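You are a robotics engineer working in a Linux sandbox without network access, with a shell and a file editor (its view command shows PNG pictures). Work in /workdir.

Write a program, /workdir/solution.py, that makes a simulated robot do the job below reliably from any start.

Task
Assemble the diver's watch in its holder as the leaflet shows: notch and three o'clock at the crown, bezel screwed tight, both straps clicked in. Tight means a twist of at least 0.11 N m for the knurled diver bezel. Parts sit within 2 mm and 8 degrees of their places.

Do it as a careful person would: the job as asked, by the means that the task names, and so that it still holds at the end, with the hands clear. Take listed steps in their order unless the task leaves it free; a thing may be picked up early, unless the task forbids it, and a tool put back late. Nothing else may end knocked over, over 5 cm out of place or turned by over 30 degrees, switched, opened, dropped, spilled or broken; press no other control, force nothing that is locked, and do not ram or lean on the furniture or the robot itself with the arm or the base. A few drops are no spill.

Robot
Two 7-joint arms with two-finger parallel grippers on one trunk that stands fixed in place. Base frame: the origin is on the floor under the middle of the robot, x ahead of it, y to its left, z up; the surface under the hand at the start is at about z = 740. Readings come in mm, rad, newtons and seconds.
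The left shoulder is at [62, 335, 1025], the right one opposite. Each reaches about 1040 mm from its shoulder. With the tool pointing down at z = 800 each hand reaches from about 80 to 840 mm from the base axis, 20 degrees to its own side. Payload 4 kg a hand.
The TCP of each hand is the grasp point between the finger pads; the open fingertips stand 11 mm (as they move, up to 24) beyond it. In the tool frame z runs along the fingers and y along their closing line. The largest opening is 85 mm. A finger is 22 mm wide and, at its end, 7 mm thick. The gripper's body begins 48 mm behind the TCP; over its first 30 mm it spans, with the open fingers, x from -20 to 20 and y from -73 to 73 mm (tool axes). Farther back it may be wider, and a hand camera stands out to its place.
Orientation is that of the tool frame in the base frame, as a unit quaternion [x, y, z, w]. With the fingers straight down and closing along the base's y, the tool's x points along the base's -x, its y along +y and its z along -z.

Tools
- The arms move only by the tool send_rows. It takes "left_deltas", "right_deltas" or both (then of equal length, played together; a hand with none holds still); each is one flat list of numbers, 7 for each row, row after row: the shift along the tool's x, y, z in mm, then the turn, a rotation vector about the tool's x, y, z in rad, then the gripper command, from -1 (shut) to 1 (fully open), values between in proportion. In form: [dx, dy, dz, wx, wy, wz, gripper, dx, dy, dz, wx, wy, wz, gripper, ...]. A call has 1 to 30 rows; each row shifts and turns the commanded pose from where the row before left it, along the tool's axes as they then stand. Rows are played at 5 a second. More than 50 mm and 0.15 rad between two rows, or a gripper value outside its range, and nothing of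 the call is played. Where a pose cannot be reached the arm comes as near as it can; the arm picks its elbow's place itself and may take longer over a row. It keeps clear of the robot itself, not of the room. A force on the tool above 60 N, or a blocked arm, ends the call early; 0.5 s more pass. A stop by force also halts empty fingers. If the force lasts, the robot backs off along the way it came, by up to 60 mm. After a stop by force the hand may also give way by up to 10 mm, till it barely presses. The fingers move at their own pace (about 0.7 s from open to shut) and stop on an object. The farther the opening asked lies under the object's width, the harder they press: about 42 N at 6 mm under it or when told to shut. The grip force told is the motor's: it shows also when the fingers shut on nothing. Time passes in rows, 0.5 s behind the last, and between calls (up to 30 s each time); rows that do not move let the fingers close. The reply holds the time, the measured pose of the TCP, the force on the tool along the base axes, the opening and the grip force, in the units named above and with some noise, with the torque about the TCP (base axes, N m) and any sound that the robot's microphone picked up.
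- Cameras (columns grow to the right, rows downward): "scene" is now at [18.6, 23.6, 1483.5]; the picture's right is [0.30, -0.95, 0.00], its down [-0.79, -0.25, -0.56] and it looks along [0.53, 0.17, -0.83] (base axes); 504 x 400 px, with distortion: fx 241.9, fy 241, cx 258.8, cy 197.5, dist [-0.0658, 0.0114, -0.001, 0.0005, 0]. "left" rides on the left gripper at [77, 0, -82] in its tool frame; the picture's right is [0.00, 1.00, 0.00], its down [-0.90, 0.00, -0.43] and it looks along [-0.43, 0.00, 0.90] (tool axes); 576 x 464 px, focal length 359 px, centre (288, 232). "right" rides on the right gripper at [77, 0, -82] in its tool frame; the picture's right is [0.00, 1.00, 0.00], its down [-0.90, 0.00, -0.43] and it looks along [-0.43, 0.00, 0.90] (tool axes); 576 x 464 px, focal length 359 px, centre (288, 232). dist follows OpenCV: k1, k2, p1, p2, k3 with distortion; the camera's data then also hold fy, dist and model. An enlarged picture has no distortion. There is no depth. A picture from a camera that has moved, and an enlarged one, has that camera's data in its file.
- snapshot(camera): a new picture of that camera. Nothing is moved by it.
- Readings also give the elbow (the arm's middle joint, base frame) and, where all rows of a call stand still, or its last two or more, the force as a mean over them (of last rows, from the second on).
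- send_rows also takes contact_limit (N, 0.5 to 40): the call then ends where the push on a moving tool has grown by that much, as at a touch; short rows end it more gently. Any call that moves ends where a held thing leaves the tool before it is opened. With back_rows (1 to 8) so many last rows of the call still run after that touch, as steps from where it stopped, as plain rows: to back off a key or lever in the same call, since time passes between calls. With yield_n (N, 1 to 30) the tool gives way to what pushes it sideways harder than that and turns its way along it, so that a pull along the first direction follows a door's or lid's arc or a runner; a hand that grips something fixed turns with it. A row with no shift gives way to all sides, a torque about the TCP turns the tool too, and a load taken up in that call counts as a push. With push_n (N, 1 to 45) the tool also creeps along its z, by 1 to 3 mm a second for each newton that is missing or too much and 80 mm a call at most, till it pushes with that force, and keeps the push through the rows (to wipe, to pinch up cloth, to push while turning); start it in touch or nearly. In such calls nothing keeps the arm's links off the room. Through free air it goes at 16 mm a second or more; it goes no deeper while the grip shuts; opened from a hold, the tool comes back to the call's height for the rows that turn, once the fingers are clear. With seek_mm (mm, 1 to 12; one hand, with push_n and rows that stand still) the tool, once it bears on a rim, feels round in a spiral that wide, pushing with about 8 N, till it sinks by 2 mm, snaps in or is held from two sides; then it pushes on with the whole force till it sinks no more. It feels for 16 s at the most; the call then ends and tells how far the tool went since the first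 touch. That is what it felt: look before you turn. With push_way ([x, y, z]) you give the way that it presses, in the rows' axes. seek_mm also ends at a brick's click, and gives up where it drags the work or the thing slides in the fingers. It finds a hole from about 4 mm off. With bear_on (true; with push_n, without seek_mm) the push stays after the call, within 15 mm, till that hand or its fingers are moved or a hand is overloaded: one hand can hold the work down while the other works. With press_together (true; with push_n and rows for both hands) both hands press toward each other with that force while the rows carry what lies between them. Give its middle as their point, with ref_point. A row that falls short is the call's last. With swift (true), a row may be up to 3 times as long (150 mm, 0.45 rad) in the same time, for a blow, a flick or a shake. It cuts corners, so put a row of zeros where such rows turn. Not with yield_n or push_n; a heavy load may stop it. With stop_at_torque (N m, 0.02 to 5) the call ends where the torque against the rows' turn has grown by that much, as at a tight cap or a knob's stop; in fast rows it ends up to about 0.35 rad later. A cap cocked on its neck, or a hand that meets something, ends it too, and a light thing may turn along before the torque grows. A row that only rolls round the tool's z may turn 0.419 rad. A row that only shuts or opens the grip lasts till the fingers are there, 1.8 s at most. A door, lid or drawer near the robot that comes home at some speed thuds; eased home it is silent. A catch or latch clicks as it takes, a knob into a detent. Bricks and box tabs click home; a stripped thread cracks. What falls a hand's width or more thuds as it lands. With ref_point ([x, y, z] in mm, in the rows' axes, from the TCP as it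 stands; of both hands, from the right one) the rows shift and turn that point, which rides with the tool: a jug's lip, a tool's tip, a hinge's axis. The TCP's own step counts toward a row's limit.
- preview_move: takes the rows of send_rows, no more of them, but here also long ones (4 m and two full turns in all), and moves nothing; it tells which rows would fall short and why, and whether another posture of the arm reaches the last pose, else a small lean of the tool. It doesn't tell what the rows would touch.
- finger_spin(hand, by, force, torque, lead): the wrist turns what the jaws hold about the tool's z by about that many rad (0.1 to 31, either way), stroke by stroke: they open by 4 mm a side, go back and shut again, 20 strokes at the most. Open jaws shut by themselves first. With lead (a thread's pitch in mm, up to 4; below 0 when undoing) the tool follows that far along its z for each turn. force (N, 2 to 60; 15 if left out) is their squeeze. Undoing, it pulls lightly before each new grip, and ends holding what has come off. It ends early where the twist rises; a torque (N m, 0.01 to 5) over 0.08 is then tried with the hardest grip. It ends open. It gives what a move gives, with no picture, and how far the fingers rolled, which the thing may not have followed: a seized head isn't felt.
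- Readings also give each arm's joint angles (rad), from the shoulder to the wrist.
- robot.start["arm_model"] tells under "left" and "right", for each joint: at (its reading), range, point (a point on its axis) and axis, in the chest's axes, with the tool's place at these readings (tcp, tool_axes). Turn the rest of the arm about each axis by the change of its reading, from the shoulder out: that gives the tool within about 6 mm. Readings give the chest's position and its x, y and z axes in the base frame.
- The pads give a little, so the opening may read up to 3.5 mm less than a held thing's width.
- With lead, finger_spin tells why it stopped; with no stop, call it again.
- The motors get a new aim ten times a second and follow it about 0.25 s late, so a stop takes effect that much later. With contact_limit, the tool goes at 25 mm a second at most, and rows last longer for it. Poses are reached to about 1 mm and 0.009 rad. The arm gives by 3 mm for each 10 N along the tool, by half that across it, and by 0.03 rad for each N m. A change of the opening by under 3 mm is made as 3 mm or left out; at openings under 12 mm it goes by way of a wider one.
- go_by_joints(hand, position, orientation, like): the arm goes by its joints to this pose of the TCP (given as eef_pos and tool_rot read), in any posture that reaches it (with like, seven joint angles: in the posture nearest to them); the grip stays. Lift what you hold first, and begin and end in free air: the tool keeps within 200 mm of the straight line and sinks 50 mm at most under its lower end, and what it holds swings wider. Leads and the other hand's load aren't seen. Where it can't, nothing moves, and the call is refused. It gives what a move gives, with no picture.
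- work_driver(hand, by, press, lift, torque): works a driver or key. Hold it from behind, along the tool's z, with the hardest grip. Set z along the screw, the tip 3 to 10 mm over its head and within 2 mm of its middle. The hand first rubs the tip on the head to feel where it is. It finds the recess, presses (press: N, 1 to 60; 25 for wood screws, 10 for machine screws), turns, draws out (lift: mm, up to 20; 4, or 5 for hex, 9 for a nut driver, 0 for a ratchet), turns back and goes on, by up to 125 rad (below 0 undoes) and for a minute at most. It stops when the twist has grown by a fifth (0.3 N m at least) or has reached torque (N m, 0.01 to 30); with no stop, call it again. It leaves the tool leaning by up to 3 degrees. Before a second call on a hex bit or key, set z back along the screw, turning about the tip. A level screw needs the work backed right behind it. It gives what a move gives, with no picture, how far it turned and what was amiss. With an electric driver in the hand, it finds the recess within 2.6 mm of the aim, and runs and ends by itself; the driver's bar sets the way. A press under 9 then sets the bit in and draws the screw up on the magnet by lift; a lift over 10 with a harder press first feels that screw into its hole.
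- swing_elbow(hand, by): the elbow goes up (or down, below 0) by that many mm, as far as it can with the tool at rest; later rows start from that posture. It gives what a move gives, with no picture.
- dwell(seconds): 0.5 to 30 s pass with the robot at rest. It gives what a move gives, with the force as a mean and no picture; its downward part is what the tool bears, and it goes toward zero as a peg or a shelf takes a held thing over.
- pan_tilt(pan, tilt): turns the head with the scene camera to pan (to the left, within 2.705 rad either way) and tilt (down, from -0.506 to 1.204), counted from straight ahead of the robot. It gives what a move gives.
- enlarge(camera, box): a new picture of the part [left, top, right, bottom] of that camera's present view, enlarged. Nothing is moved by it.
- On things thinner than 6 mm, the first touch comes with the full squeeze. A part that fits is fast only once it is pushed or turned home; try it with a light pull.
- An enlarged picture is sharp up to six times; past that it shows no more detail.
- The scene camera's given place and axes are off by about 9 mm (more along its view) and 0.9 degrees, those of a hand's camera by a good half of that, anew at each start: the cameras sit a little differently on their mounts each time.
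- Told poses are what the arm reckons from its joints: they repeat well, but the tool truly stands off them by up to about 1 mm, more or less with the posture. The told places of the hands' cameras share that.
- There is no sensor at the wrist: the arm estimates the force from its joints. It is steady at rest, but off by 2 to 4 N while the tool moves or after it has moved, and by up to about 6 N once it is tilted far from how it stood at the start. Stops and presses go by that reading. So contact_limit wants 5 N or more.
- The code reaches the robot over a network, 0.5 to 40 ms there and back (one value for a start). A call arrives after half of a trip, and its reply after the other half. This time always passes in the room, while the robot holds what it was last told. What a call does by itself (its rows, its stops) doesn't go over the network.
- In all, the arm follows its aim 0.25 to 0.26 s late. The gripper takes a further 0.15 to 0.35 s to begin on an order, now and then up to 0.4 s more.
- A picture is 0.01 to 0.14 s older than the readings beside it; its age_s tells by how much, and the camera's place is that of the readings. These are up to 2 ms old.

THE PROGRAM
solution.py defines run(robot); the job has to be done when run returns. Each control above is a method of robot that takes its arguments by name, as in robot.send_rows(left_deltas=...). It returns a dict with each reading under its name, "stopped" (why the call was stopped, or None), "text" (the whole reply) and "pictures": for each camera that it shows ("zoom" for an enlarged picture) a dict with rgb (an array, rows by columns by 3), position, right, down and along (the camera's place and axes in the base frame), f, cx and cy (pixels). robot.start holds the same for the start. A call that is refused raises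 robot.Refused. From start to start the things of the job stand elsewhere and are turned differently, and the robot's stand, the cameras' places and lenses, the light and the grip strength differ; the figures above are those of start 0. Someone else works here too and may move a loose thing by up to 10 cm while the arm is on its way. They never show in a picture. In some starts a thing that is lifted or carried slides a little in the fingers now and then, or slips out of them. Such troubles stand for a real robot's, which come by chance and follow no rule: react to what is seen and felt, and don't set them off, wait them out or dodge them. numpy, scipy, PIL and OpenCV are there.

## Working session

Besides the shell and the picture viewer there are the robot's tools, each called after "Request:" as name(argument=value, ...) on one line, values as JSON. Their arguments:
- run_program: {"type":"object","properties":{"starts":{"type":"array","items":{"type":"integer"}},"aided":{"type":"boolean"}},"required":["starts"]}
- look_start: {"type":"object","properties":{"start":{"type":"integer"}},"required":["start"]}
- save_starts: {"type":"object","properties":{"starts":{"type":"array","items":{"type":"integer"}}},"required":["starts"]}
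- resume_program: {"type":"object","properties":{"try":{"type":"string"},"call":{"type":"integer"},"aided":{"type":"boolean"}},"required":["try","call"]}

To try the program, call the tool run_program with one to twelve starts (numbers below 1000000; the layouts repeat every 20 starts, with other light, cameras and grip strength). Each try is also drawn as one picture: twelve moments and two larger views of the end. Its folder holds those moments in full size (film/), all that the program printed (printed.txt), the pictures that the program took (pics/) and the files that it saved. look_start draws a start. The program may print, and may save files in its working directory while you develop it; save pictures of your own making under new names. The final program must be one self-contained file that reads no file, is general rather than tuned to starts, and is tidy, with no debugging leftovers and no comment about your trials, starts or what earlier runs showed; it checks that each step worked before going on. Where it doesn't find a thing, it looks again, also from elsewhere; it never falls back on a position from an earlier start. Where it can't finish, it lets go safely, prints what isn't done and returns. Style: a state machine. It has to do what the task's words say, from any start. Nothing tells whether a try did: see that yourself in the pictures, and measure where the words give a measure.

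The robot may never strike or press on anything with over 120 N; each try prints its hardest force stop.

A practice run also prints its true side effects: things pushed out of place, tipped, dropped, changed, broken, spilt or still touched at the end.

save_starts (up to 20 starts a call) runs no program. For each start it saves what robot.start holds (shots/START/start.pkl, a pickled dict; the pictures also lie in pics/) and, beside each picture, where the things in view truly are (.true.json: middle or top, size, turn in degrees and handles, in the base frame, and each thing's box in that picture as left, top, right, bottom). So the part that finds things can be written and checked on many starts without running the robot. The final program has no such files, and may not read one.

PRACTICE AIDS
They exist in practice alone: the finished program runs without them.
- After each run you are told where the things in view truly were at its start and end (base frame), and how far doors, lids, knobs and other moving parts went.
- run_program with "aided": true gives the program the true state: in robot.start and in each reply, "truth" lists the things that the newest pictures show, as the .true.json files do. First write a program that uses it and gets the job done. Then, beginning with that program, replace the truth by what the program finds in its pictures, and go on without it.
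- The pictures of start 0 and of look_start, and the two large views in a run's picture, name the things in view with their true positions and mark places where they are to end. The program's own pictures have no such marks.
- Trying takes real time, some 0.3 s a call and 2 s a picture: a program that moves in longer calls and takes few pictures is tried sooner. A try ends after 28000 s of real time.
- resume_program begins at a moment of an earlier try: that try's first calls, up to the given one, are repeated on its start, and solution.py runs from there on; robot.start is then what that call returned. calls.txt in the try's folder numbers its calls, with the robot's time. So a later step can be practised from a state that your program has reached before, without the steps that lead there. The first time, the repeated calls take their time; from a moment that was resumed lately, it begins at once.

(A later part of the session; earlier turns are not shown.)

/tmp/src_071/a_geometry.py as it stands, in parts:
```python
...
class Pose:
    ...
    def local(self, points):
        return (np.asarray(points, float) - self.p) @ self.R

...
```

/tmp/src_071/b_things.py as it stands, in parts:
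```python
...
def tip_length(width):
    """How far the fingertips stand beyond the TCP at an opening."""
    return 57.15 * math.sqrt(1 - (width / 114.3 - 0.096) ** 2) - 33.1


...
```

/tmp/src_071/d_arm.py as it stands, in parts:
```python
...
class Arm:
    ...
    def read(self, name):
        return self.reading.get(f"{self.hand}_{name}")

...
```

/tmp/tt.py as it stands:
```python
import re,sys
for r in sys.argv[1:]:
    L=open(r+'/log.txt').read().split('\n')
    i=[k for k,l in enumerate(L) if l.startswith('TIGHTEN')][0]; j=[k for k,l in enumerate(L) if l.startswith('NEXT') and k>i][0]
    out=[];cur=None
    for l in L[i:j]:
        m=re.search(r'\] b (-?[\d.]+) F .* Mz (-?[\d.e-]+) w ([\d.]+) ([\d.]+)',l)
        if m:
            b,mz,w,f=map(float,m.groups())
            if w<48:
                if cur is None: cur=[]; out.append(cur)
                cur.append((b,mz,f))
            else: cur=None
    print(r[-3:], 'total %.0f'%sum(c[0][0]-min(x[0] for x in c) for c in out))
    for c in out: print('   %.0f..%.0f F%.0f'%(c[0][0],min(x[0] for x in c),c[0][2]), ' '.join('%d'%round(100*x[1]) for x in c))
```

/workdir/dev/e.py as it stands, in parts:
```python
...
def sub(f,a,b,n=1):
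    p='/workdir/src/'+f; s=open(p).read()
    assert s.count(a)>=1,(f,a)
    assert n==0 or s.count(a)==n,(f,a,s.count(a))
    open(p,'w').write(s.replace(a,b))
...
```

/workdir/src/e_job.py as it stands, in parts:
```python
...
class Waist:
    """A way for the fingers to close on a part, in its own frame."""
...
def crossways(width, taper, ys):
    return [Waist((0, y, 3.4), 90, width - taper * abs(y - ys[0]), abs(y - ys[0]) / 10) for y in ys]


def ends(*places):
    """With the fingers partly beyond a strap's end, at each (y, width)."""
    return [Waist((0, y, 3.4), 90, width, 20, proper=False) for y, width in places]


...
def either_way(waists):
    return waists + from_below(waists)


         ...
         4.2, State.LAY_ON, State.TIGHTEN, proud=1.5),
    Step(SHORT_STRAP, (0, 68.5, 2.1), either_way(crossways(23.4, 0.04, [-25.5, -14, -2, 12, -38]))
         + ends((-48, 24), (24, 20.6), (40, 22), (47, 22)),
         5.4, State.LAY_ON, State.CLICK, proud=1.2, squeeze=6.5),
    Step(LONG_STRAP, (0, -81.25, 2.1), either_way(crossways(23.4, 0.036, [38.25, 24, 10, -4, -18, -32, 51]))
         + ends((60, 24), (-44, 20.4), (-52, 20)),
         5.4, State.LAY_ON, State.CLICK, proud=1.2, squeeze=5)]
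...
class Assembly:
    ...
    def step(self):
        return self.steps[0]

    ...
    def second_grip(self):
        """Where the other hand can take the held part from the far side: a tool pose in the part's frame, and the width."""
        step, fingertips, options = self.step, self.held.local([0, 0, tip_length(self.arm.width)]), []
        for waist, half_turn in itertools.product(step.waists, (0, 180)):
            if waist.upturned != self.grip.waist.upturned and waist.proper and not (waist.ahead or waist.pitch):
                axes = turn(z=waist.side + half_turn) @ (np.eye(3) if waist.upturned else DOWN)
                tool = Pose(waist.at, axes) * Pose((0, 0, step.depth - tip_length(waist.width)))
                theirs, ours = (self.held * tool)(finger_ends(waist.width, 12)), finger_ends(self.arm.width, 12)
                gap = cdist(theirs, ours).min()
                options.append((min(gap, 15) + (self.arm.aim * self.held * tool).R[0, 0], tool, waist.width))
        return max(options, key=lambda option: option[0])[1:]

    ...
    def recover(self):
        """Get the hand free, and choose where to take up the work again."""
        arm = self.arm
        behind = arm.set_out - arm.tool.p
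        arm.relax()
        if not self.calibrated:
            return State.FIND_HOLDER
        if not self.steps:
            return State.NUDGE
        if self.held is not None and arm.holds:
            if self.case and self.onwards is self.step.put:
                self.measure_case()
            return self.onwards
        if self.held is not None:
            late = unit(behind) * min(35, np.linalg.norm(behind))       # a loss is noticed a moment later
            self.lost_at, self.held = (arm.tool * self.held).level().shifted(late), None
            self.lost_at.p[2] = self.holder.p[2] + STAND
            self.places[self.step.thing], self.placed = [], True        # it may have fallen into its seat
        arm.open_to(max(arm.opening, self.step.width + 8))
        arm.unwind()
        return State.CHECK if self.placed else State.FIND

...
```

Request:
run_program(starts=[155,157], aided=true)

```text
start 155: the program ran to its end; ended at 2727 s after 1631 calls; force stops 0; side effects: none; picture: runs/072_start155/film.png
truly, at the start (base frame, mm): steel diver case middle [620.0, 250.0, 765.0], turned -99.0 degrees; notched casing ring middle [593.0, 329.0, 761.0], turned -99.0 degrees; blue dial movement middle [528.0, 264.0, 763.0], turned -99.0 degrees; stemmed diver crown middle [648.0, 38.0, 763.0], turned -82.0 degrees; orange dial ring middle [484.0, 346.0, 760.0], turned -99.0 degrees; thick diver crystal middle [439.0, 278.0, 761.0], turned -99.0 degrees; knurled diver bezel middle [659.0, -39.0, 763.0], turned -82.0 degrees; short diver strap middle [512.0, 13.0, 762.0], turned -82.0 degrees; long diver strap middle [520.0, -59.0, 761.0], turned -82.0 degrees; case parts board middle [538.0, 299.0, 750.0], turned -99.0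 degrees; clock battery middle [457.0, -227.0, 761.0], turned -90.0 degrees; strap parts board middle [560.0, -17.0, 752.0], turned -82.0 degrees; rubber shaft washer middle [457.0, -305.0, 760.0], turned -90.0 degrees; leaflet middle [865.0, 121.0, 873.0], turned -83.0 degrees; washer board middle [457.0, -315.0, 750.0], turned -90.0 degrees
truly, at the end (base frame, mm): steel diver case middle [570.0, 156.0, 770.0], turned -90.0 degrees; notched casing ring middle [570.0, 156.0, 768.0], turned -90.0 degrees; blue dial movement middle [570.0, 156.0, 769.0], turned -90.0 degrees; stemmed diver crown middle [570.0, 136.0, 768.0], turned -90.0 degrees; orange dial ring middle [570.0, 156.0, 773.0], turned -91.0 degrees; thick diver crystal middle [570.0, 156.0, 775.0], turned -91.0 degrees; knurled diver bezel middle [570.0, 156.0, 775.0], turned -116.0 degrees; short diver strap middle [639.0, 156.0, 769.0], turned -90.0 degrees; long diver strap middle [489.0, 158.0, 768.0], turned -91.0 degrees; case parts board middle [538.0, 299.0, 750.0], turned -99.0 degrees; strap parts board middle [559.0, -18.0, 752.0], turned -81.0 degrees; knurled shaft nut middle [457.0, -415.0, 762.0], turned -90.0 degrees; brass shaft washer middle [457.0, -360.0, 760.0], turned -90.0 degrees; rubber shaft washer middle [457.0, -305.0, 760.0], turned -90.0 degrees; washer board middle [457.0, -315.0, 750.0], turned -90.0 degrees; blue dial pan middle [620.0, -330.0, 760.0], turned -90.0 degrees
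CLICK, short strap: stopped in row 3 (left hand): the arm was blocked (hand on something outside); the commanded pose is now the measured one
CHECK, short strap: it lies askew
CHECK, short strap: it lies askew
CLICK, short strap: stopped in row 3 (left hand): the arm was blocked (hand on something outside); the commanded pose is now the measured one
CLICK, short strap: stopped in row 3 (left hand): the arm was blocked (hand on something outside); the commanded pose is now the measured one
CLICK, short strap: stopped in row 3 (left hand): the arm was blocked (hand on something outside); the commanded pose is now the measured one
CHECK, short strap: it lies askew
TURN_OVER, long strap: stopped in row 10 (right hand): the force on the tool changed by as much as was asked; the commanded pose now lies on the row's line, as far along as the tool got
CLICK, long strap: it does not click in
CLICK, long strap: it does not click in
The watch is assembled.

start 157: the program ran to its end; ended at 1513 s after 931 calls; force stops 0; side effects: none; picture: runs/072_start157/film.png
truly, at the start (base frame, mm): steel diver case middle [598.0, 296.0, 765.0], turned -77.0 degrees; notched casing ring middle [544.0, 359.0, 761.0], turned -77.0 degrees; blue dial movement middle [508.0, 274.0, 763.0], turned -77.0 degrees; stemmed diver crown middle [566.0, 72.0, 763.0], turned -79.0 degrees; orange dial ring middle [437.0, 334.0, 760.0], turned -77.0 degrees; thick diver crystal middle [420.0, 253.0, 761.0], turned -77.0 degrees; knurled diver bezel middle [582.0, -4.0, 763.0], turned -79.0 degrees; short diver strap middle [433.0, 40.0, 762.0], turned -79.0 degrees; long diver strap middle [444.0, -32.0, 761.0], turned -79.0 degrees; strap parts board middle [481.0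, 13.0, 752.0], turned -79.0 degrees; case parts board middle [505.0, 310.0, 750.0], turned -77.0 degrees; clock battery middle [407.0, -227.0, 761.0], turned -90.0 degrees; rubber shaft washer middle [407.0, -305.0, 760.0], turned -90.0 degrees; washer board middle [407.0, -315.0, 750.0], turned -90.0 degrees
truly, at the end (base frame, mm): steel diver case middle [519.0, 155.0, 770.0], turned -88.0 degrees; notched casing ring middle [519.0, 155.0, 768.0], turned -91.0 degrees; blue dial movement middle [519.0, 155.0, 769.0], turned -89.0 degrees; stemmed diver crown middle [520.0, 135.0, 768.0], turned -91.0 degrees; orange dial ring middle [519.0, 155.0, 773.0], turned -89.0 degrees; thick diver crystal middle [519.0, 155.0, 775.0], turned -90.0 degrees; knurled diver bezel middle [519.0, 155.0, 775.0], turned -13.0 degrees; short diver strap middle [589.0, 158.0, 769.0], turned 92.0 degrees; long diver strap middle [444.0, -32.0, 761.0], turned -79.0 degrees; strap parts board middle [481.0, 13.0, 752.0], turned -79.0 degrees; case parts board middle [505.0, 310.0, 750.0], turned -77.0 degrees; knurled shaft nut middle [407.0, -415.0, 762.0], turned -90.0 degrees; brass shaft washer middle [407.0, -360.0, 760.0], turned -90.0 degrees; rubber shaft washer middle [407.0, -305.0, 760.0], turned -90.0 degrees; leaflet middle [785.0, 37.0, 873.0], turned -91.0 degrees; washer board middle [407.0, -315.0, 750.0], turned -90.0 degrees
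SET_DOWN, casing ring: stopped in row 11 (left hand): the held thing left the tool; the commanded pose is now the measured one
TURN_OVER, bezel: stopped in row 3 (left hand): the held thing left the tool; the commanded pose is now the measured one
CHECK, bezel: it is not at its seat
LAY_ON, short strap: it catches on the case
LAY_ON, short strap: it catches on the case
LAY_ON, short strap: it catches on the case
LAY_ON, short strap: it catches on the case
LAY_ON, short strap: it catches on the case
LAY_ON, short strap: it catches on the case
LAY_ON, short strap: it catches on the case
LAY_ON, short strap: it catches on the case
LAY_ON, short strap: it catches on the case
RECOVER, short strap: stopped in row 5 (left hand): the held thing left the tool; the commanded pose is now the measured one
CHECK, short strap: it is not at its seat
CLICK, short strap: stopped in row 3 (left hand): the arm was blocked (hand on something outside); the commanded pose is now the measured one
Not done: short strap, long strap
```

```bash
cd /workdir; cat dev/story.sh; dev/story.sh 072_start157 "bezel|short diver" 70 | cut -c1-190 | tail -64; python3 /tmp/tt.py runs/072_start157
```

```text
#!/bin/bash
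# story.sh RUN PARTWORD [n]: states, and the last true pose of the part before each
awk -v W="$2" '/DROP|FLIP/{p=1} $0 ~ "T .*" W {t=$0; sub(/.*T [a-z ]*/,"",t)} /T strap parts board|T case parts board/{b=$0; sub(/.*board /,"",b)} /grip of/{g=$0; sub(/ *grip of /,"",g); sub(/grounded.*/,"",g)} p&&/^(PICK|SHOVE|DRAG|SET_ASIDE|STIR|CLICK|TURN_OVER|CENTRE)/{print $1, "c" $(NF-6), "true", t; next} p&&/DROP|TROUBLE/{print substr($0,1,90)} p&&/grip of/{print "      ", g}' runs/$1/log.txt | head -${3:-30} | cut -c1-150
TURN_OVER c98 true [433.0, 40.0, 762.0] -79.0 0 [759.0, 764.0]
PICK c152 true [433.0, 40.0, 762.0] -79.0 0 [759.0, 764.0]
       part [643.54 -57.78 745.15] yaw 103.8 tilt 2.7 side -76 tips [ 0.   0.  -3.9] w 37.7 pitch 0  
TURN_OVER c161 true [433.0, 40.0, 762.0] -79.0 0 [759.0, 764.0]
PICK c210 true [433.0, 40.0, 762.0] -79.0 0 [759.0, 764.0]
       part [644.5  -57.59 740.31] yaw -75.7 tilt 0.0 side -76 tips [0.   0.   1.85] w 37.7 pitch 0  
  TROUBLE Trouble('stopped in row 11 (left hand): the held thing left the tool; the comman
PICK c236 true [433.0, 40.0, 762.0] -79.0 0 [759.0, 764.0]
       part [508.05 274.23 759.31] yaw -76.4 tilt 0.0 side -76 tips [0.  0.  2.1] w 38.0 pitch 0  
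PICK c267 true [433.0, 40.0, 762.0] -79.0 0 [759.0, 764.0]
       part [566.15  72.01 759.31] yaw -78.3 tilt 0.0 side -78 tips [  3.27 -15.82   1.6 ] w 8.3 pitch 0  
PICK c333 true [433.0, 40.0, 762.0] -79.0 0 [759.0, 764.0]
       part [437.6  333.4  759.31] yaw -76.2 tilt 0.0 side -76 tips [ 0.   0.  -1.8] w 37.7 pitch 0  
PICK c366 true [433.0, 40.0, 762.0] -79.0 0 [759.0, 764.0]
       part [420.54 253.41 759.31] yaw -76.2 tilt 0.0 side -76 tips [ 0.    0.   -0.85] w 38.3 pitch 0  
PICK c406 true [433.0, 40.0, 762.0] -79.0 0 [759.0, 764.0]
       part [581.7   -3.74 759.31] yaw -78.9 tilt 0.0 side -79 tips [0.  0.  1.5] w 46.5 pitch 0  
TURN_OVER c416 true [581.0, -4.0, 763.0] -79.0 0 [759.0, 766.0]
  TROUBLE Trouble('stopped in row 3 (left hand): the held thing left the tool; the command
  TROUBLE Trouble('it is not at its seat')
PICK c466 true [404.0, 309.0, 753.0] -2.0 0 [749.0, 756.0]
       part [403.8  309.07 749.31] yaw -78.9 tilt 0.0 side -109 tips [0.  0.  1.5] w 46.5 pitch 0  
PICK c581 true [519.0, 155.0, 775.0] -16.0 0 [771.0, 778.0]
       part [432.77  38.98 759.31] yaw -78.5 tilt 0.0 side 11 tips [-24.99  -5.06  -2.  ] w 23.4 pitch 0  
TURN_OVER c586 true [433.0, 40.0, 762.0] -78.0 0 [759.0, 764.0]
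PICK c627 true [415.0, 8.0, 751.0] 90.0 179 [748.0, 755.0]
       part [415.44   7.44 749.31] yaw -90.2 tilt 0.0 side -0 tips [-38.     0.11   0.  ] w 22.9 pitch 0  
  TROUBLE Trouble('it catches on the case')
  TROUBLE Trouble('it catches on the case')
  TROUBLE Trouble('it catches on the case')
  TROUBLE Trouble('it catches on the case')
  TROUBLE Trouble('it catches on the case')
  TROUBLE Trouble('it catches on the case')
  TROUBLE Trouble('it catches on the case')
  TROUBLE Trouble('it catches on the case')
  TROUBLE Trouble('it catches on the case')
  TROUBLE Trouble('stopped in row 5 (left hand): the held thing left the tool; the command
  TROUBLE Trouble('it is not at its seat')
PICK c846 true [524.0, 165.0, 780.0] 3.0 176 [774.0, 786.0]
       part [524.69 164.39 779.29] yaw -176.5 tilt 4.3 side -87 tips [-1.56 25.63 -3.99] w 23.4 pitch 0  
CENTRE c879 true [588.0, 155.0, 769.0] 91.0 179 [765.0, 772.0]
CLICK c902 true [588.0, 155.0, 769.0] 90.0 179 [765.0, 772.0]
  TROUBLE Trouble('stopped in row 3 (left hand): the arm was blocked (hand on something ou
157 total 758
   48..-48 F20 -2 5
   48..-48 F20 15 16
   48..-48 F20 9 8
   48..-48 F20 5 15
   48..-48 F20 9 1
   48..-48 F20 3 -3
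   48..-48 F20 10 -1
   48..-24 F20 15 -6
   48..34 F37 3 9 20 26 32 42 8
```

```bash
cd /workdir; python3 - <<'E'
exec(open('dev/e.py').read())
sub('e_job.py','''either_way(crossways(23.4, 0.04, [-25.5, -14, -2, 12, -38]))
         + ends((-48, 24), (24, 20.6), (40, 22), (47, 22)),''','''either_way(crossways(23.4, 0.04, [-25.5, -14, -2, 12]))
         + ends((-38, 23.9), (24, 20.6), (-48, 24), (40, 22), (47, 22)),''')
sub('e_job.py','''either_way(crossways(23.4, 0.036, [38.25, 24, 10, -4, -18, -32, 51]))
         + ends((60, 24), (-44, 20.4), (-52, 20)),''','''either_way(crossways(23.4, 0.036, [38.25, 24, 10, -4, -18, -32]))
         + ends((51, 23.9), (60, 24), (-44, 20.4), (-52, 20)),''')
sub('e_job.py','''    """With the fingers partly beyond a strap's end, at each (y, width)."""
    return [Waist((0, y, 3.4), 90, width, 20, proper=False) for y, width in places]''','''    """With the fingers partly beyond a strap's end, at each (y, width), the best first."""
    return [Waist((0, y, 3.4), 90, width, 16 + 2 * rank, proper=False) for rank, (y, width) in enumerate(places)]''')
sub('e_job.py','''            if waist.upturned != self.grip.waist.upturned and waist.proper and not (waist.ahead or waist.pitch):''','''            if waist.upturned != self.grip.waist.upturned and not (waist.ahead or waist.pitch or waist.spread):''')
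sub('e_job.py','''                options.append((min(gap, 15) + (self.arm.aim * self.held * tool).R[0, 0], tool, waist.width))''','''                score = min(gap, 15) + (self.arm.aim * self.held * tool).R[0, 0] - waist.cost / 10
                options.append((score, tool, waist.width))''')
sub('e_job.py','''        if self.held is not None and arm.holds:
            if self.case and''','''        if self.held is not None and arm.holds:
            if self.tries[self.step.put] in (4, 8):                     # a fresh grip may do better
                self.grip.laid = self.grip.laid or self.grip.part
            if self.case and''')
E
grep -n "def second_grip" -A14 src/e_job.py; cat src/c_vision.py
```

```text
631:    def second_grip(self):
632-        """Where the other hand can take the held part from the far side: a tool pose in the part's frame, and the width."""
633-        step, fingertips, options = self.step, self.held.local([0, 0, tip_length(self.arm.width)]), []
634-        for waist, half_turn in itertools.product(step.waists, (0, 180)):
635-            if waist.upturned != self.grip.waist.upturned and not (waist.ahead or waist.pitch or waist.spread):
636-                axes = turn(z=waist.side + half_turn) @ (np.eye(3) if waist.upturned else DOWN)
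637-                tool = Pose(waist.at, axes) * Pose((0, 0, step.depth - tip_length(waist.width)))
638-                theirs, ours = (self.held * tool)(finger_ends(waist.width, 12)), finger_ends(self.arm.width, 12)
639-                gap = cdist(theirs, ours).min()
640-                score = min(gap, 15) + (self.arm.aim * self.held * tool).R[0, 0] - waist.cost / 10
641-                options.append((score, tool, waist.width))
642-        return max(options, key=lambda option: option[0])[1:]
643-
644-    def hand_over(self):
645-        """Hold the part out to the other hand, which takes it from the far side. Returns its pose in that hand."""
# ---------------------------------------------------------------- vision

SIGHT_STEPS = np.r_[0.25, 0.6, 1, 1.5, 2, 3, 4, 5, 6.5, 8:20:2, 20:72:4]
SURVEY_SPAN = 370


def ramp(values, low, high):
    return np.clip((values - low) / (high - low), 0, 1)


def structure(image, blur):
    """The squared colour gradient at each pixel: xx, xy and yy."""
    image = cv2.GaussianBlur(image, (0, 0), blur)
    gx, gy = (cv2.Sobel(image, cv2.CV_32F, dx, 1 - dx, scale=0.125) for dx in (1, 0))
    return np.dstack([(gx * gx).sum(2), (gx * gy).sum(2), (gy * gy).sum(2)])


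def colours(image):
    """How much of each colour there is at each pixel."""
    r, g, b = cv2.split(image)
    brightest, dimmest = image.max(2), image.min(2)
    return {"blue": ramp((b - np.maximum(r, g)) / (b + 10), 0.1, 0.28),
            "orange": ramp((r - g) / (r + 10), 0.28, 0.4),
            "pale": ramp(dimmest / (brightest + 1), 0.55, 0.75) * ramp(dimmest, 70, 120)}


class Camera:
    """Where the camera sits on the hand, and the gain that brings its colours to a standard light."""

    def __init__(self, mount):
        self.mount = mount
        self.gain = np.ones(3, np.float32)


class View:
    """A picture, with the pose and the opening of the hand that took it."""

    def __init__(self, camera, picture, tool, width):
        self.camera, self.tool, self.width = camera, tool, width
        self.raw, self.f = picture["rgb"], picture["f"]
        self.centre = np.array([picture["cx"], picture["cy"]]) - 0.5

    @property
    def rgb(self):
        return self.raw * self.camera.gain

    @cached_property
    def structure(self):
        return structure(self.rgb, 1.1)

    @property
    def eye(self):
        return self.tool * self.camera.mount

    def project(self, points, eye=None):
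        q = (eye or self.eye).local(points)
        return self.centre + self.f * q[..., :2] / q[..., 2:]

    def shows(self, points, blockers):
        """Which points are in the picture, hidden by neither the fingers nor a (thing, pose)."""
        pixels = self.project(points)
        shown = ((pixels > 2) & (pixels < np.array(self.raw.shape[1::-1]) - 3)).all(1)
        return shown & in_sight(points, self.eye.p, [(fingers(self.width), self.tool)]
                                + [(thing.solids, pose) for thing, pose in blockers if not thing.clear])

    def at(self, image, points):
        """An image's values where those of the points show that the fingers do not hide."""
        columns, rows = np.rint(self.project(points[self.shows(points, [])])).astype(int).T
        return image[rows, columns]

    def edges(self, thing, pose, gap, others=()):
        points, tangents = outline(thing.solids + thing.key, pose, self.eye.p, gap)
        shown = self.shows(points, [(thing, pose), *others])
        shown &= in_sight(points, self.eye.p, [(thing.solids, pose)]) if thing.clear else True
        return points[shown], tangents[shown]


def outline(solids, pose, eye, gap):
    points, tangents = zip(*(solid.edges(pose.local(eye), gap) for solid in solids))
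    return pose(np.vstack(points)), np.vstack(tangents) @ pose.R.T


def in_sight(points, eye, bodies):
    rays = points[:, None] + unit(eye - points)[:, None] * SIGHT_STEPS[:, None]
    free = np.ones(len(points), bool)
    for solids, pose in bodies:
        local = pose.local(rays)
        for solid in solids:
            free &= ~solid.contains(local).any(1)
    return free


class Plan:
    """Views from one place, redrawn on a level plane as maps of edges and colours."""

    def __init__(self, views, middle, span, pixel):
        self.eye, self.middle, self.pixel = views[0].eye.p, np.array(middle, float), pixel
        self.size = int(2 * span / pixel)
        corner = self.middle - np.array([1, 1, 0]) * (self.size - 1) * pixel / 2
        image = np.zeros((self.size, self.size, 3), np.float32)
        seen = np.zeros((self.size, self.size), np.uint8)
        square = np.float32([[0, 0], [1, 0], [1, 1], [0, 1]]) * 20 + self.size / 2
        for view in views:
            pixels = view.project(corner + np.c_[square * pixel, np.zeros(4)])
            warp = cv2.getPerspectiveTransform(np.float32(pixels), square)
            shrink = np.linalg.norm(pixels[1] - pixels[0]) / 20
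            smooth = cv2.GaussianBlur(view.rgb, (0, 0), 0.4 * shrink)
            inside = cv2.warpPerspective(np.ones(smooth.shape[:2], np.uint8), warp, seen.shape, flags=cv2.INTER_NEAREST)
            drawn = cv2.warpPerspective(smooth, warp, seen.shape, borderMode=cv2.BORDER_REPLICATE)
            image[inside > 0] = drawn[inside > 0]
            seen |= inside
        seen = cv2.erode(seen, np.ones((5, 5), np.uint8))
        xx, xy, yy = cv2.split(structure(image, 0.7))
        image = cv2.GaussianBlur(image, (0, 0), 0.7)
        self.image, self.seen = image, seen > 0
        self.maps = {"edge": np.dstack([xx - yy, 2 * xy]) * (seen / (xx + yy + 30))[..., None], **colours(image)}

    def match(self, thing, attitudes, cell, view=None):
        """For each attitude, a thing's score at each cell. With a view, it is drawn as that view sees it."""
        cells = round(self.size * self.pixel / cell)
        cell = self.size * self.pixel / cells
        maps = {name: cv2.GaussianBlur(cv2.resize(self.maps[name], (cells, cells), interpolation=cv2.INTER_AREA), (0, 0), 0.6)
                for name in ["edge"] + [tint[0] for tint in thing.tints]}
        tints = [(colour, [faces(solids, max(0.8, cell * 0.7)) for solids in areas]) for colour, *areas in thing.tints]

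        def spots(points):
            return (on_level(self.eye, points, self.middle[2]) if view else points)[:, :2] - self.middle[:2]

        def correlate(name, points, weights):
            xy = spots(points) / cell
            half = int(np.abs(xy).max()) + 2
            kernel = splat(xy + half, weights, 2 * half + 1)
            padded = cv2.copyMakeBorder(maps[name], half, half, half, half, cv2.BORDER_CONSTANT)
            return cv2.matchTemplate(padded, kernel, cv2.TM_CCORR)

        for attitude in attitudes:
            pose = Pose(self.middle, attitude) * Pose(-UP * thing.top)
            if view:
                points, tangents = view.edges(thing, pose, cell)
            else:
                points, tangents = outline(thing.solids, pose, self.middle + UP * 1e4, cell)
                upper = points[:, 2] > self.middle[2] - 6
                points, tangents = points[upper], tangents[upper]
            if len(points) < 10:
                yield np.zeros((cells, cells))
                continue
            along = spots(points + tangents) - spots(points)
            angle = 2 * np.arctan2(along[:, 1], along[:, 0])
            score = np.maximum(correlate("edge", points, -np.c_[np.cos(angle), np.sin(angle)] / len(points)), 0)
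            for colour, areas in tints:
                areas = [pose(area)[view.shows(pose(area), [])] if view else pose(area) for area in areas]
                weights = np.concatenate([np.full(len(area), sign / (len(area) + 1)) for area, sign in zip(areas, (1, -1))])
                score *= ramp(correlate(colour, np.vstack(areas), weights[:, None]), -0.1, 1) if len(areas[0]) else 0.5
            yield score

    def cells(self, scores):
        """The places of a map's cells."""
        along = ((np.arange(len(scores)) + 0.5) / len(scores) - 0.5) * self.size * self.pixel
        return self.middle + np.dstack([*np.meshgrid(along, along), np.zeros_like(scores)])


def splat(xy, weights, size):
    """Spread weights at fractional positions over a square image."""
    image = np.zeros((size, size, weights.shape[1]), np.float32)
    low = np.floor(xy).astype(int)
    for step in ((0, 0), (0, 1), (1, 0), (1, 1)):
        share = (1 - np.abs(xy - low - step)).prod(1, keepdims=True)
        np.add.at(image, (low[:, 1] + step[1], low[:, 0] + step[0]), weights * share)
    return image


ACROSS = np.arange(-3.0, 3.01, 0.08)


def edge_profiles(view, pose, points, tangents):
    """Edges found across each model edge: how sure, at what offset, and how the offset goes with the pose."""
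    pixels = view.project(points)
    normals = unit((view.project(points + 0.1 * tangents) - pixels)[:, ::-1] * [1, -1])
    scale = view.f / view.eye.local(points)[:, 2]
    spots = np.float32(pixels[:, None] + (normals * scale[:, None])[:, None] * ACROSS[:, None])
    xx, xy, yy = cv2.split(cv2.remap(view.structure, spots, None, cv2.INTER_LINEAR))
    nx, ny = normals[:, :1], normals[:, 1:]
    energy = np.maximum(xx * nx * nx + 2 * xy * nx * ny + yy * ny * ny, 0)
    strength = gaussian_filter1d(np.sqrt(energy), 0.8, axis=1)
    before, after = np.roll(strength, 1, 1), np.roll(strength, -1, 1)
    peaks = (strength > before) & (strength >= after)
    peaks[:, [0, -1]] = False
    sure = peaks * (energy / (xx + yy + 1e-3)) ** 4 * energy / (energy + 16)
    offsets = ACROSS + 0.04 * peaks * (after - before) / np.maximum(2 * strength - before - after, 1e-6)
    local = pose.local(points)
    slopes = np.stack([((view.project(pose.changed(step)(local)) - pixels) * normals).sum(1) / scale / 0.01
                       for step in np.eye(6) * 0.01], axis=1)
    return sure, offsets, slopes


def fit(views, thing, pose, doubt, others=(), about=None):
    """Lay a thing's edges on those in the views. Returns its pose and the share of edges that were met.

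    doubt says how far the given pose may be shifted and turned, in its own frame or in that of about.
    """
    doubt, start, moved, met = np.array(doubt, float), about or pose, np.zeros(6), 0.0
    frame, within = start, start.inverse() * pose
    for tries, stray in ((3000, 0.8), (300, 0.25), (1, 0.1)):
        found = [(view, *view.edges(thing, frame * within, 0.7, others)) for view in views]
        found = [edge_profiles(view, frame, points, tangents) for view, points, tangents in found if len(points)]
        if sum(len(sure) for sure, _, _ in found) < 12:
            return pose, 0.0
        sure, offsets, slopes = (np.vstack(each) for each in zip(*found))
        slopes = slopes * doubt
        spread = np.linalg.cholesky(np.linalg.inv(np.eye(6) + slopes.T @ slopes / len(slopes) / stray ** 2))
        guesses = np.random.default_rng(0).normal(size=(tries, 6)) @ spread.T
        guesses[0] = 0
        soft = np.minimum(gaussian_filter1d(sure, 4, axis=1, mode="constant") * 10, 1)
        index = np.clip(np.rint((guesses @ slopes.T - ACROSS[0]) / 0.08).astype(int), 0, len(ACROSS) - 1)
        order = np.argsort(-soft[np.arange(len(sure)), index].sum(1))
        results = [settle(sure, offsets, slopes, guess, moved) for guess in [guesses[0], *guesses[order[:min(tries - 1, 10)]]]]
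        met, step = max(results, key=lambda result: result[0] - 0.002 * ((result[1] + moved) ** 2).sum())
        moved = moved + step
        frame = start.changed(moved * doubt)
    return frame * within, met


def settle(sure, offsets, slopes, step, moved):
    """Draw a guess towards the nearest edges, looking ever more narrowly."""
    for width in (0.4, 0.3, 0.3, 0.2, 0.2, 0.15, 0.15, 0.15):
        pull = sure * np.exp(-0.5 * ((offsets - (slopes @ step)[:, None]) / width) ** 2)
        total = pull.sum(1) + 1e-9
        weight = np.minimum(total, 1) / (3 * width) ** 2
        aim = (pull * offsets).sum(1) / total
        step = np.linalg.solve(slopes.T * weight @ slopes + np.eye(6), slopes.T @ (weight * aim) - moved)
    return pull.max(1).mean(), step


def fit_level(views, thing, pose, others):
    """Fit a thing that lies flat at a known height."""
    pose, met = fit(views, thing, pose.level(), thing.doubt(1, 1e-3, 1e-3, 2.5), others)
    return pose.level(), met


def find_near(views, thing, seat, way, others):
    """Fit a thing at its seat, unless it fits clearly better on its way there."""
    pose, met = fit(views, thing, seat, thing.doubt(0.6, 0.4, 1, 3), others)
    off, off_met = max((fit(views, thing, seat * Pose(np.multiply(way, by)), thing.doubt(1.5, 2, 6, 4), others)
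                        for by in (1, 5, 9)), key=lambda result: result[1])
    return (off, off_met) if off_met > 1.25 * met else (pose, met)


def search(view, thing, top, span, attitudes, lookalikes=()):
    """For each attitude, where the middle of a thing's top matches best within span mm of a point, and the score."""
    plan = Plan([view], top, span + thing.reach + 8, 0.3)
    for scores in plan.match(thing, attitudes, max(0.45, thing.reach / 70), view):
        cells = plan.cells(scores)
        scores[np.linalg.norm(cells - top, axis=2) > span] = 0
        for point in lookalikes:
            scores[np.linalg.norm(cells - on_level(plan.eye, point, top[2]), axis=2) < min(thing.like.covers)] = 0
        yield cells.reshape(-1, 3)[scores.argmax()], scores.max()


def on_level(eye, points, z):
    """Where the lines of sight to points meet a height."""
    return eye + (points - eye) * (z - eye[2]) / (points[..., 2:] - eye[2])


def balance(view, holder):
    """Set the camera's gain so that the holder's pale rails show as a light grey."""
    view.camera.gain = np.float32(190 / np.median(view.at(view.raw, holder(faces(RAILS, 2))), axis=0))


def tinted(views, thing, pose):
    """Whether its colour shows where a thing should be: edges alone can be those of what lies under it."""
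    colour, area, _ = thing.tints[0]
    return np.r_[0, np.concatenate([view.at(colours(view.rgb)[colour], pose(faces(area, 1))) for view in views])].mean() > 0.25


def crossing(eyes, points):
    """Where the lines of sight from eyes to points meet, and by how much they miss."""
    across = [np.eye(3) - np.outer(d, d) for d in unit(np.array(points) - eyes)]
    point = np.linalg.solve(sum(across), sum(a @ eye for a, eye in zip(across, eyes)))
    return point, sum(np.linalg.norm(a @ (point - eye)) for a, eye in zip(across, eyes))


def locate(views, thing, guess, span, heights, leans, others):
    """Search the views at each height and lean, then fit the thing where the best lines of sight meet."""
    yaws = guess.yaw + (np.zeros(1) if thing.round or thing.key else np.arange(-15, 16, 3))
    body = replace(thing, solids=[s for s in thing.solids if isinstance(s, Tube)], key=[], round=True) if thing.key else thing
    attitudes = [turn(z=yaw) @ turn(*lean) for yaw in yaws for lean in leans]
    lookalikes = [pose([0, 0, other.top]) for other, pose in others if other is thing.like]
    eyes, starts = [view.eye.p for view in views], []
    for z in heights:
        searches = [search(view, body, [*guess.p[:2], z + thing.top], span, attitudes, lookalikes) for view in views]
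        for attitude, *found in zip(attitudes, *searches):
            tops, scores = zip(*found)
            top, miss = crossing(eyes, tops)
            if min(scores) > 0.3 * thing.plain and miss < 3 and abs(top[2] - thing.top - z) < 8:
                starts.append((-sum(scores), len(starts), Pose(top, attitude) * Pose(-UP * thing.top)))
    doubt = body.doubt(1, 1.5, 3 if len(leans) == 1 else 6, 3)
    fits = [fit(views, body, pose, doubt, others) for _, _, pose in sorted(starts)[:min(len(leans), 4)]]
    pose, met = max(fits, key=lambda result: result[1], default=(guess, 0.0))
    if thing.key and met:
        pose, share = turned_to_key(views, thing, pose)
        return fit(views, thing, pose, thing.doubt(0.5, 0.5, 2, 3), others) if share > 0.15 else (pose, 0.0)
    return pose, met


def turned_to_key(views, thing, pose):
    """A round thing's pose, turned so that its key lies on the one in the views, and the share of it that does."""
    yaws, scores = np.arange(-180, 180, 1.0), 0
    turns = Rotation.from_euler("z", yaws[:, None], degrees=True).as_matrix()
    for mark in thing.key + thing.blank:
        weight = 1 if mark in thing.key else -0.5
        points, tangents = (np.einsum("yij,nj->yni", turns, vectors).reshape(-1, 3) for vectors in mark.edges(UP, 0.6))
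        for view in views:
            sure, offsets, _ = edge_profiles(view, pose, pose(points), tangents @ pose.R.T)
            scores += weight * (sure * np.exp(-0.5 * (offsets / 0.25) ** 2)).max(1).reshape(len(yaws), -1).sum(1)
    count = len(views) * len(outline(thing.key, pose, views[0].eye.p, 0.6)[0])
    return pose.changed([0, 0, 0, 0, 0, yaws[np.argmax(scores)]]), scores.max() / count


def hole_is_ahead(view, case):
    """Seen from its +x side, a case shows the crown's hole either in its near outer wall or its far inner one."""
    along, z = np.meshgrid(np.arange(-8, 8.01, 0.1), np.arange(3.3, 5.6, 0.1))
    marked = []
    for radius, half in ((23.4, 2.6), (-19.45, 1.6)):
        wall = np.dstack([radius * np.cos(along / radius), radius * np.sin(along / radius), z])
        patch = cv2.remap(view.rgb, np.float32(view.project(case(wall))), None, cv2.INTER_LINEAR)
        rough = np.abs(gaussian_filter1d(patch, 2.5, axis=1, order=2)).mean((0, 2)) + 0.03
        marked.append(rough[np.abs(along[0]) < half].mean() / rough[np.abs(along[0]) > half + 1].mean())
    return marked[0] > marked[1]


def changes(before, after, middle, expected):
    """A map of where wide views from one outlook differ, bar at each expected (thing, pose), and where they do most."""
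    for old, new in zip(before, after):       # each picture has its own exposure
        new.raw = new.raw * np.float32(np.median((old.raw + 1.0) / (new.raw + 1.0), axis=(0, 1)))
    old, new = (Plan(views, middle, SURVEY_SPAN, 0.8) for views in (before, after))
    was, now, near = np.log(old.image + 15), np.log(new.image + 15), np.ones((3, 3))
    changed = ramp(np.maximum(now - cv2.dilate(was, near), cv2.erode(was, near) - now).max(2), 0.06, 0.2)
    corner, counts = new.cells(changed)[0, 0], np.uint8(old.seen & new.seen)
    bodies = [(thing.solids, pose, 0.4 * min(thing.covers)) for thing, pose in expected]
    for solids, pose, shadow in bodies + [([finger], after[0].tool, 10) for finger in fingers(after[0].width)]:
        points = outline(solids, pose, new.eye, 2)[0]
        spots = on_level(new.eye, points[points[:, 2] < new.eye[2] - 20], middle[2]) - corner
        hull = cv2.convexHull(np.int32(spots[:, :2] / new.pixel + 0.5))
        cv2.polylines(cv2.fillConvexPoly(counts, hull, 0), [hull], True, 0, int(2 * shadow / new.pixel))
    changed *= cv2.erode(counts, np.ones((7, 7)))
    blots = cv2.GaussianBlur(changed, (0, 0), 5)
    return changed, new.cells(blots).reshape(-1, 3)[blots.argmax()] if blots.max() > 0.15 else None


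def survey(views, things, middle, taken, bounds=(-np.inf, np.inf), changed=None):
    """Likely places of each thing in wide views, best first. taken lists (thing, pose) that are known."""
    plan, taken, places = Plan(views, middle, SURVEY_SPAN, 0.45), list(taken), {}
    for thing in things:
        count = 1 if thing.round else 48 if thing.reach < 20 else 90
        scores, yaws, all_yaws = np.float32(-1), 0, np.arange(count) * 360 / count
        for yaw, score in zip(all_yaws, plan.match(thing, [turn(z=yaw) for yaw in all_yaws], max(0.8, thing.reach / 28))):
            scores, yaws = np.maximum(scores, score), np.where(score > scores, yaw, yaws)
        cells = plan.cells(scores)
        for other, pose in taken:
            local = np.abs(pose.level().local(cells))
            (x, y), rounded = other.covers, other.round
            scores[np.hypot(local[..., 0], local[..., 1]) < x if rounded else (local[..., 0] < x) & (local[..., 1] < y)] = 0
        if changed is not None:               # a thing that has fallen may not look like itself
            fresh = cv2.resize(changed, scores.shape, interpolation=cv2.INTER_AREA)
            fresh = cv2.GaussianBlur(fresh, (0, 0), 0.35 * thing.reach * len(scores) / SURVEY_SPAN)
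            scores += 1.5 * thing.plain * fresh / max(fresh.max(), 0.04)
        scores[((cells[..., :2] < bounds[0]) | (cells[..., :2] > bounds[1])).any(2)] = 0
        places[thing] = []
        while len(places[thing]) < 3 and scores.max() > 0.5 * thing.plain:
            best = np.unravel_index(scores.argmax(), scores.shape)
            pose = Pose(cells[best] - UP * thing.top, turn(z=yaws[best]))
            if not places[thing] and scores.max() > thing.plain:
                taken.append((thing, pose))
            places[thing].append(pose)
            scores[np.linalg.norm(cells - cells[best], axis=2) < 1.4 * thing.reach] = 0
    return places


def board_under(places, board, z):
    """The pose of a board that brings the most stands under their parts, or None."""
    pairs = [(complex(*at), complex(*pose.p[:2])) for thing, (at, _) in board.items() for pose in places[thing][:1]]
    best, most = None, 1
    for (a, p), (b, q) in itertools.combinations(pairs, 2):
        spin = np.exp(1j * np.angle((q - p) / (b - a)))
        origin = (p + q - spin * (a + b)) / 2
        agree = sum(math.exp(-abs(origin + spin * at - seen) / 8) for at, seen in pairs)
        if agree > most:
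            best, most = Pose([origin.real, origin.imag, z], turn(z=np.angle(spin, deg=True))), agree
    return best


def calibrate(camera, told, holder, sightings):
    """The camera's mount and the holder's pose that explain best where the holder showed in each view.

    Level views cannot tell the holder's height from the camera's, so the holder keeps its height.
    """
    marks = np.array([(*at, 5) for at in PINS] + [(*at, -16) for at in SCREWS])
    doubt = np.array([6, 6, 6, 0.6, 0.6, 0.6, 30, 30, 0, 0, 0, 10])

    def misses(x):
        mount, points = told.changed((x * doubt)[:6]), holder.changed((x * doubt)[6:])(marks)
        return np.concatenate([(view.project(points, view.tool * mount) - view.project(seen(marks), eye)).ravel()
                               * eye.local(points)[:, 2].repeat(2) / view.f / 0.15
                               for view, eye, seen in sightings] + [x])

    best = least_squares(misses, np.zeros(12), bounds=(-4, 4), loss="soft_l1")
    camera.mount = told.changed((best.x * doubt)[:6])
    return holder.changed((best.x * doubt)[6:]), 0.15 * np.abs(best.fun[:-12]).mean()
```

```bash
cd /workdir; python3 - <<'E'
exec(open('dev/e.py').read())
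sub('e_job.py','''        step, fingertips, options = self.step, self.held.local([0, 0, tip_length(self.arm.width)]), []
''','''        step, options = self.step, []
''')
E
python3 -m pyflakes --version 2>&1 | head -1; dev/build.sh "_stress(drops=3, only=(7,8))"
```

```text
python3.13: No module named pyflakes
2134 solution.py
```

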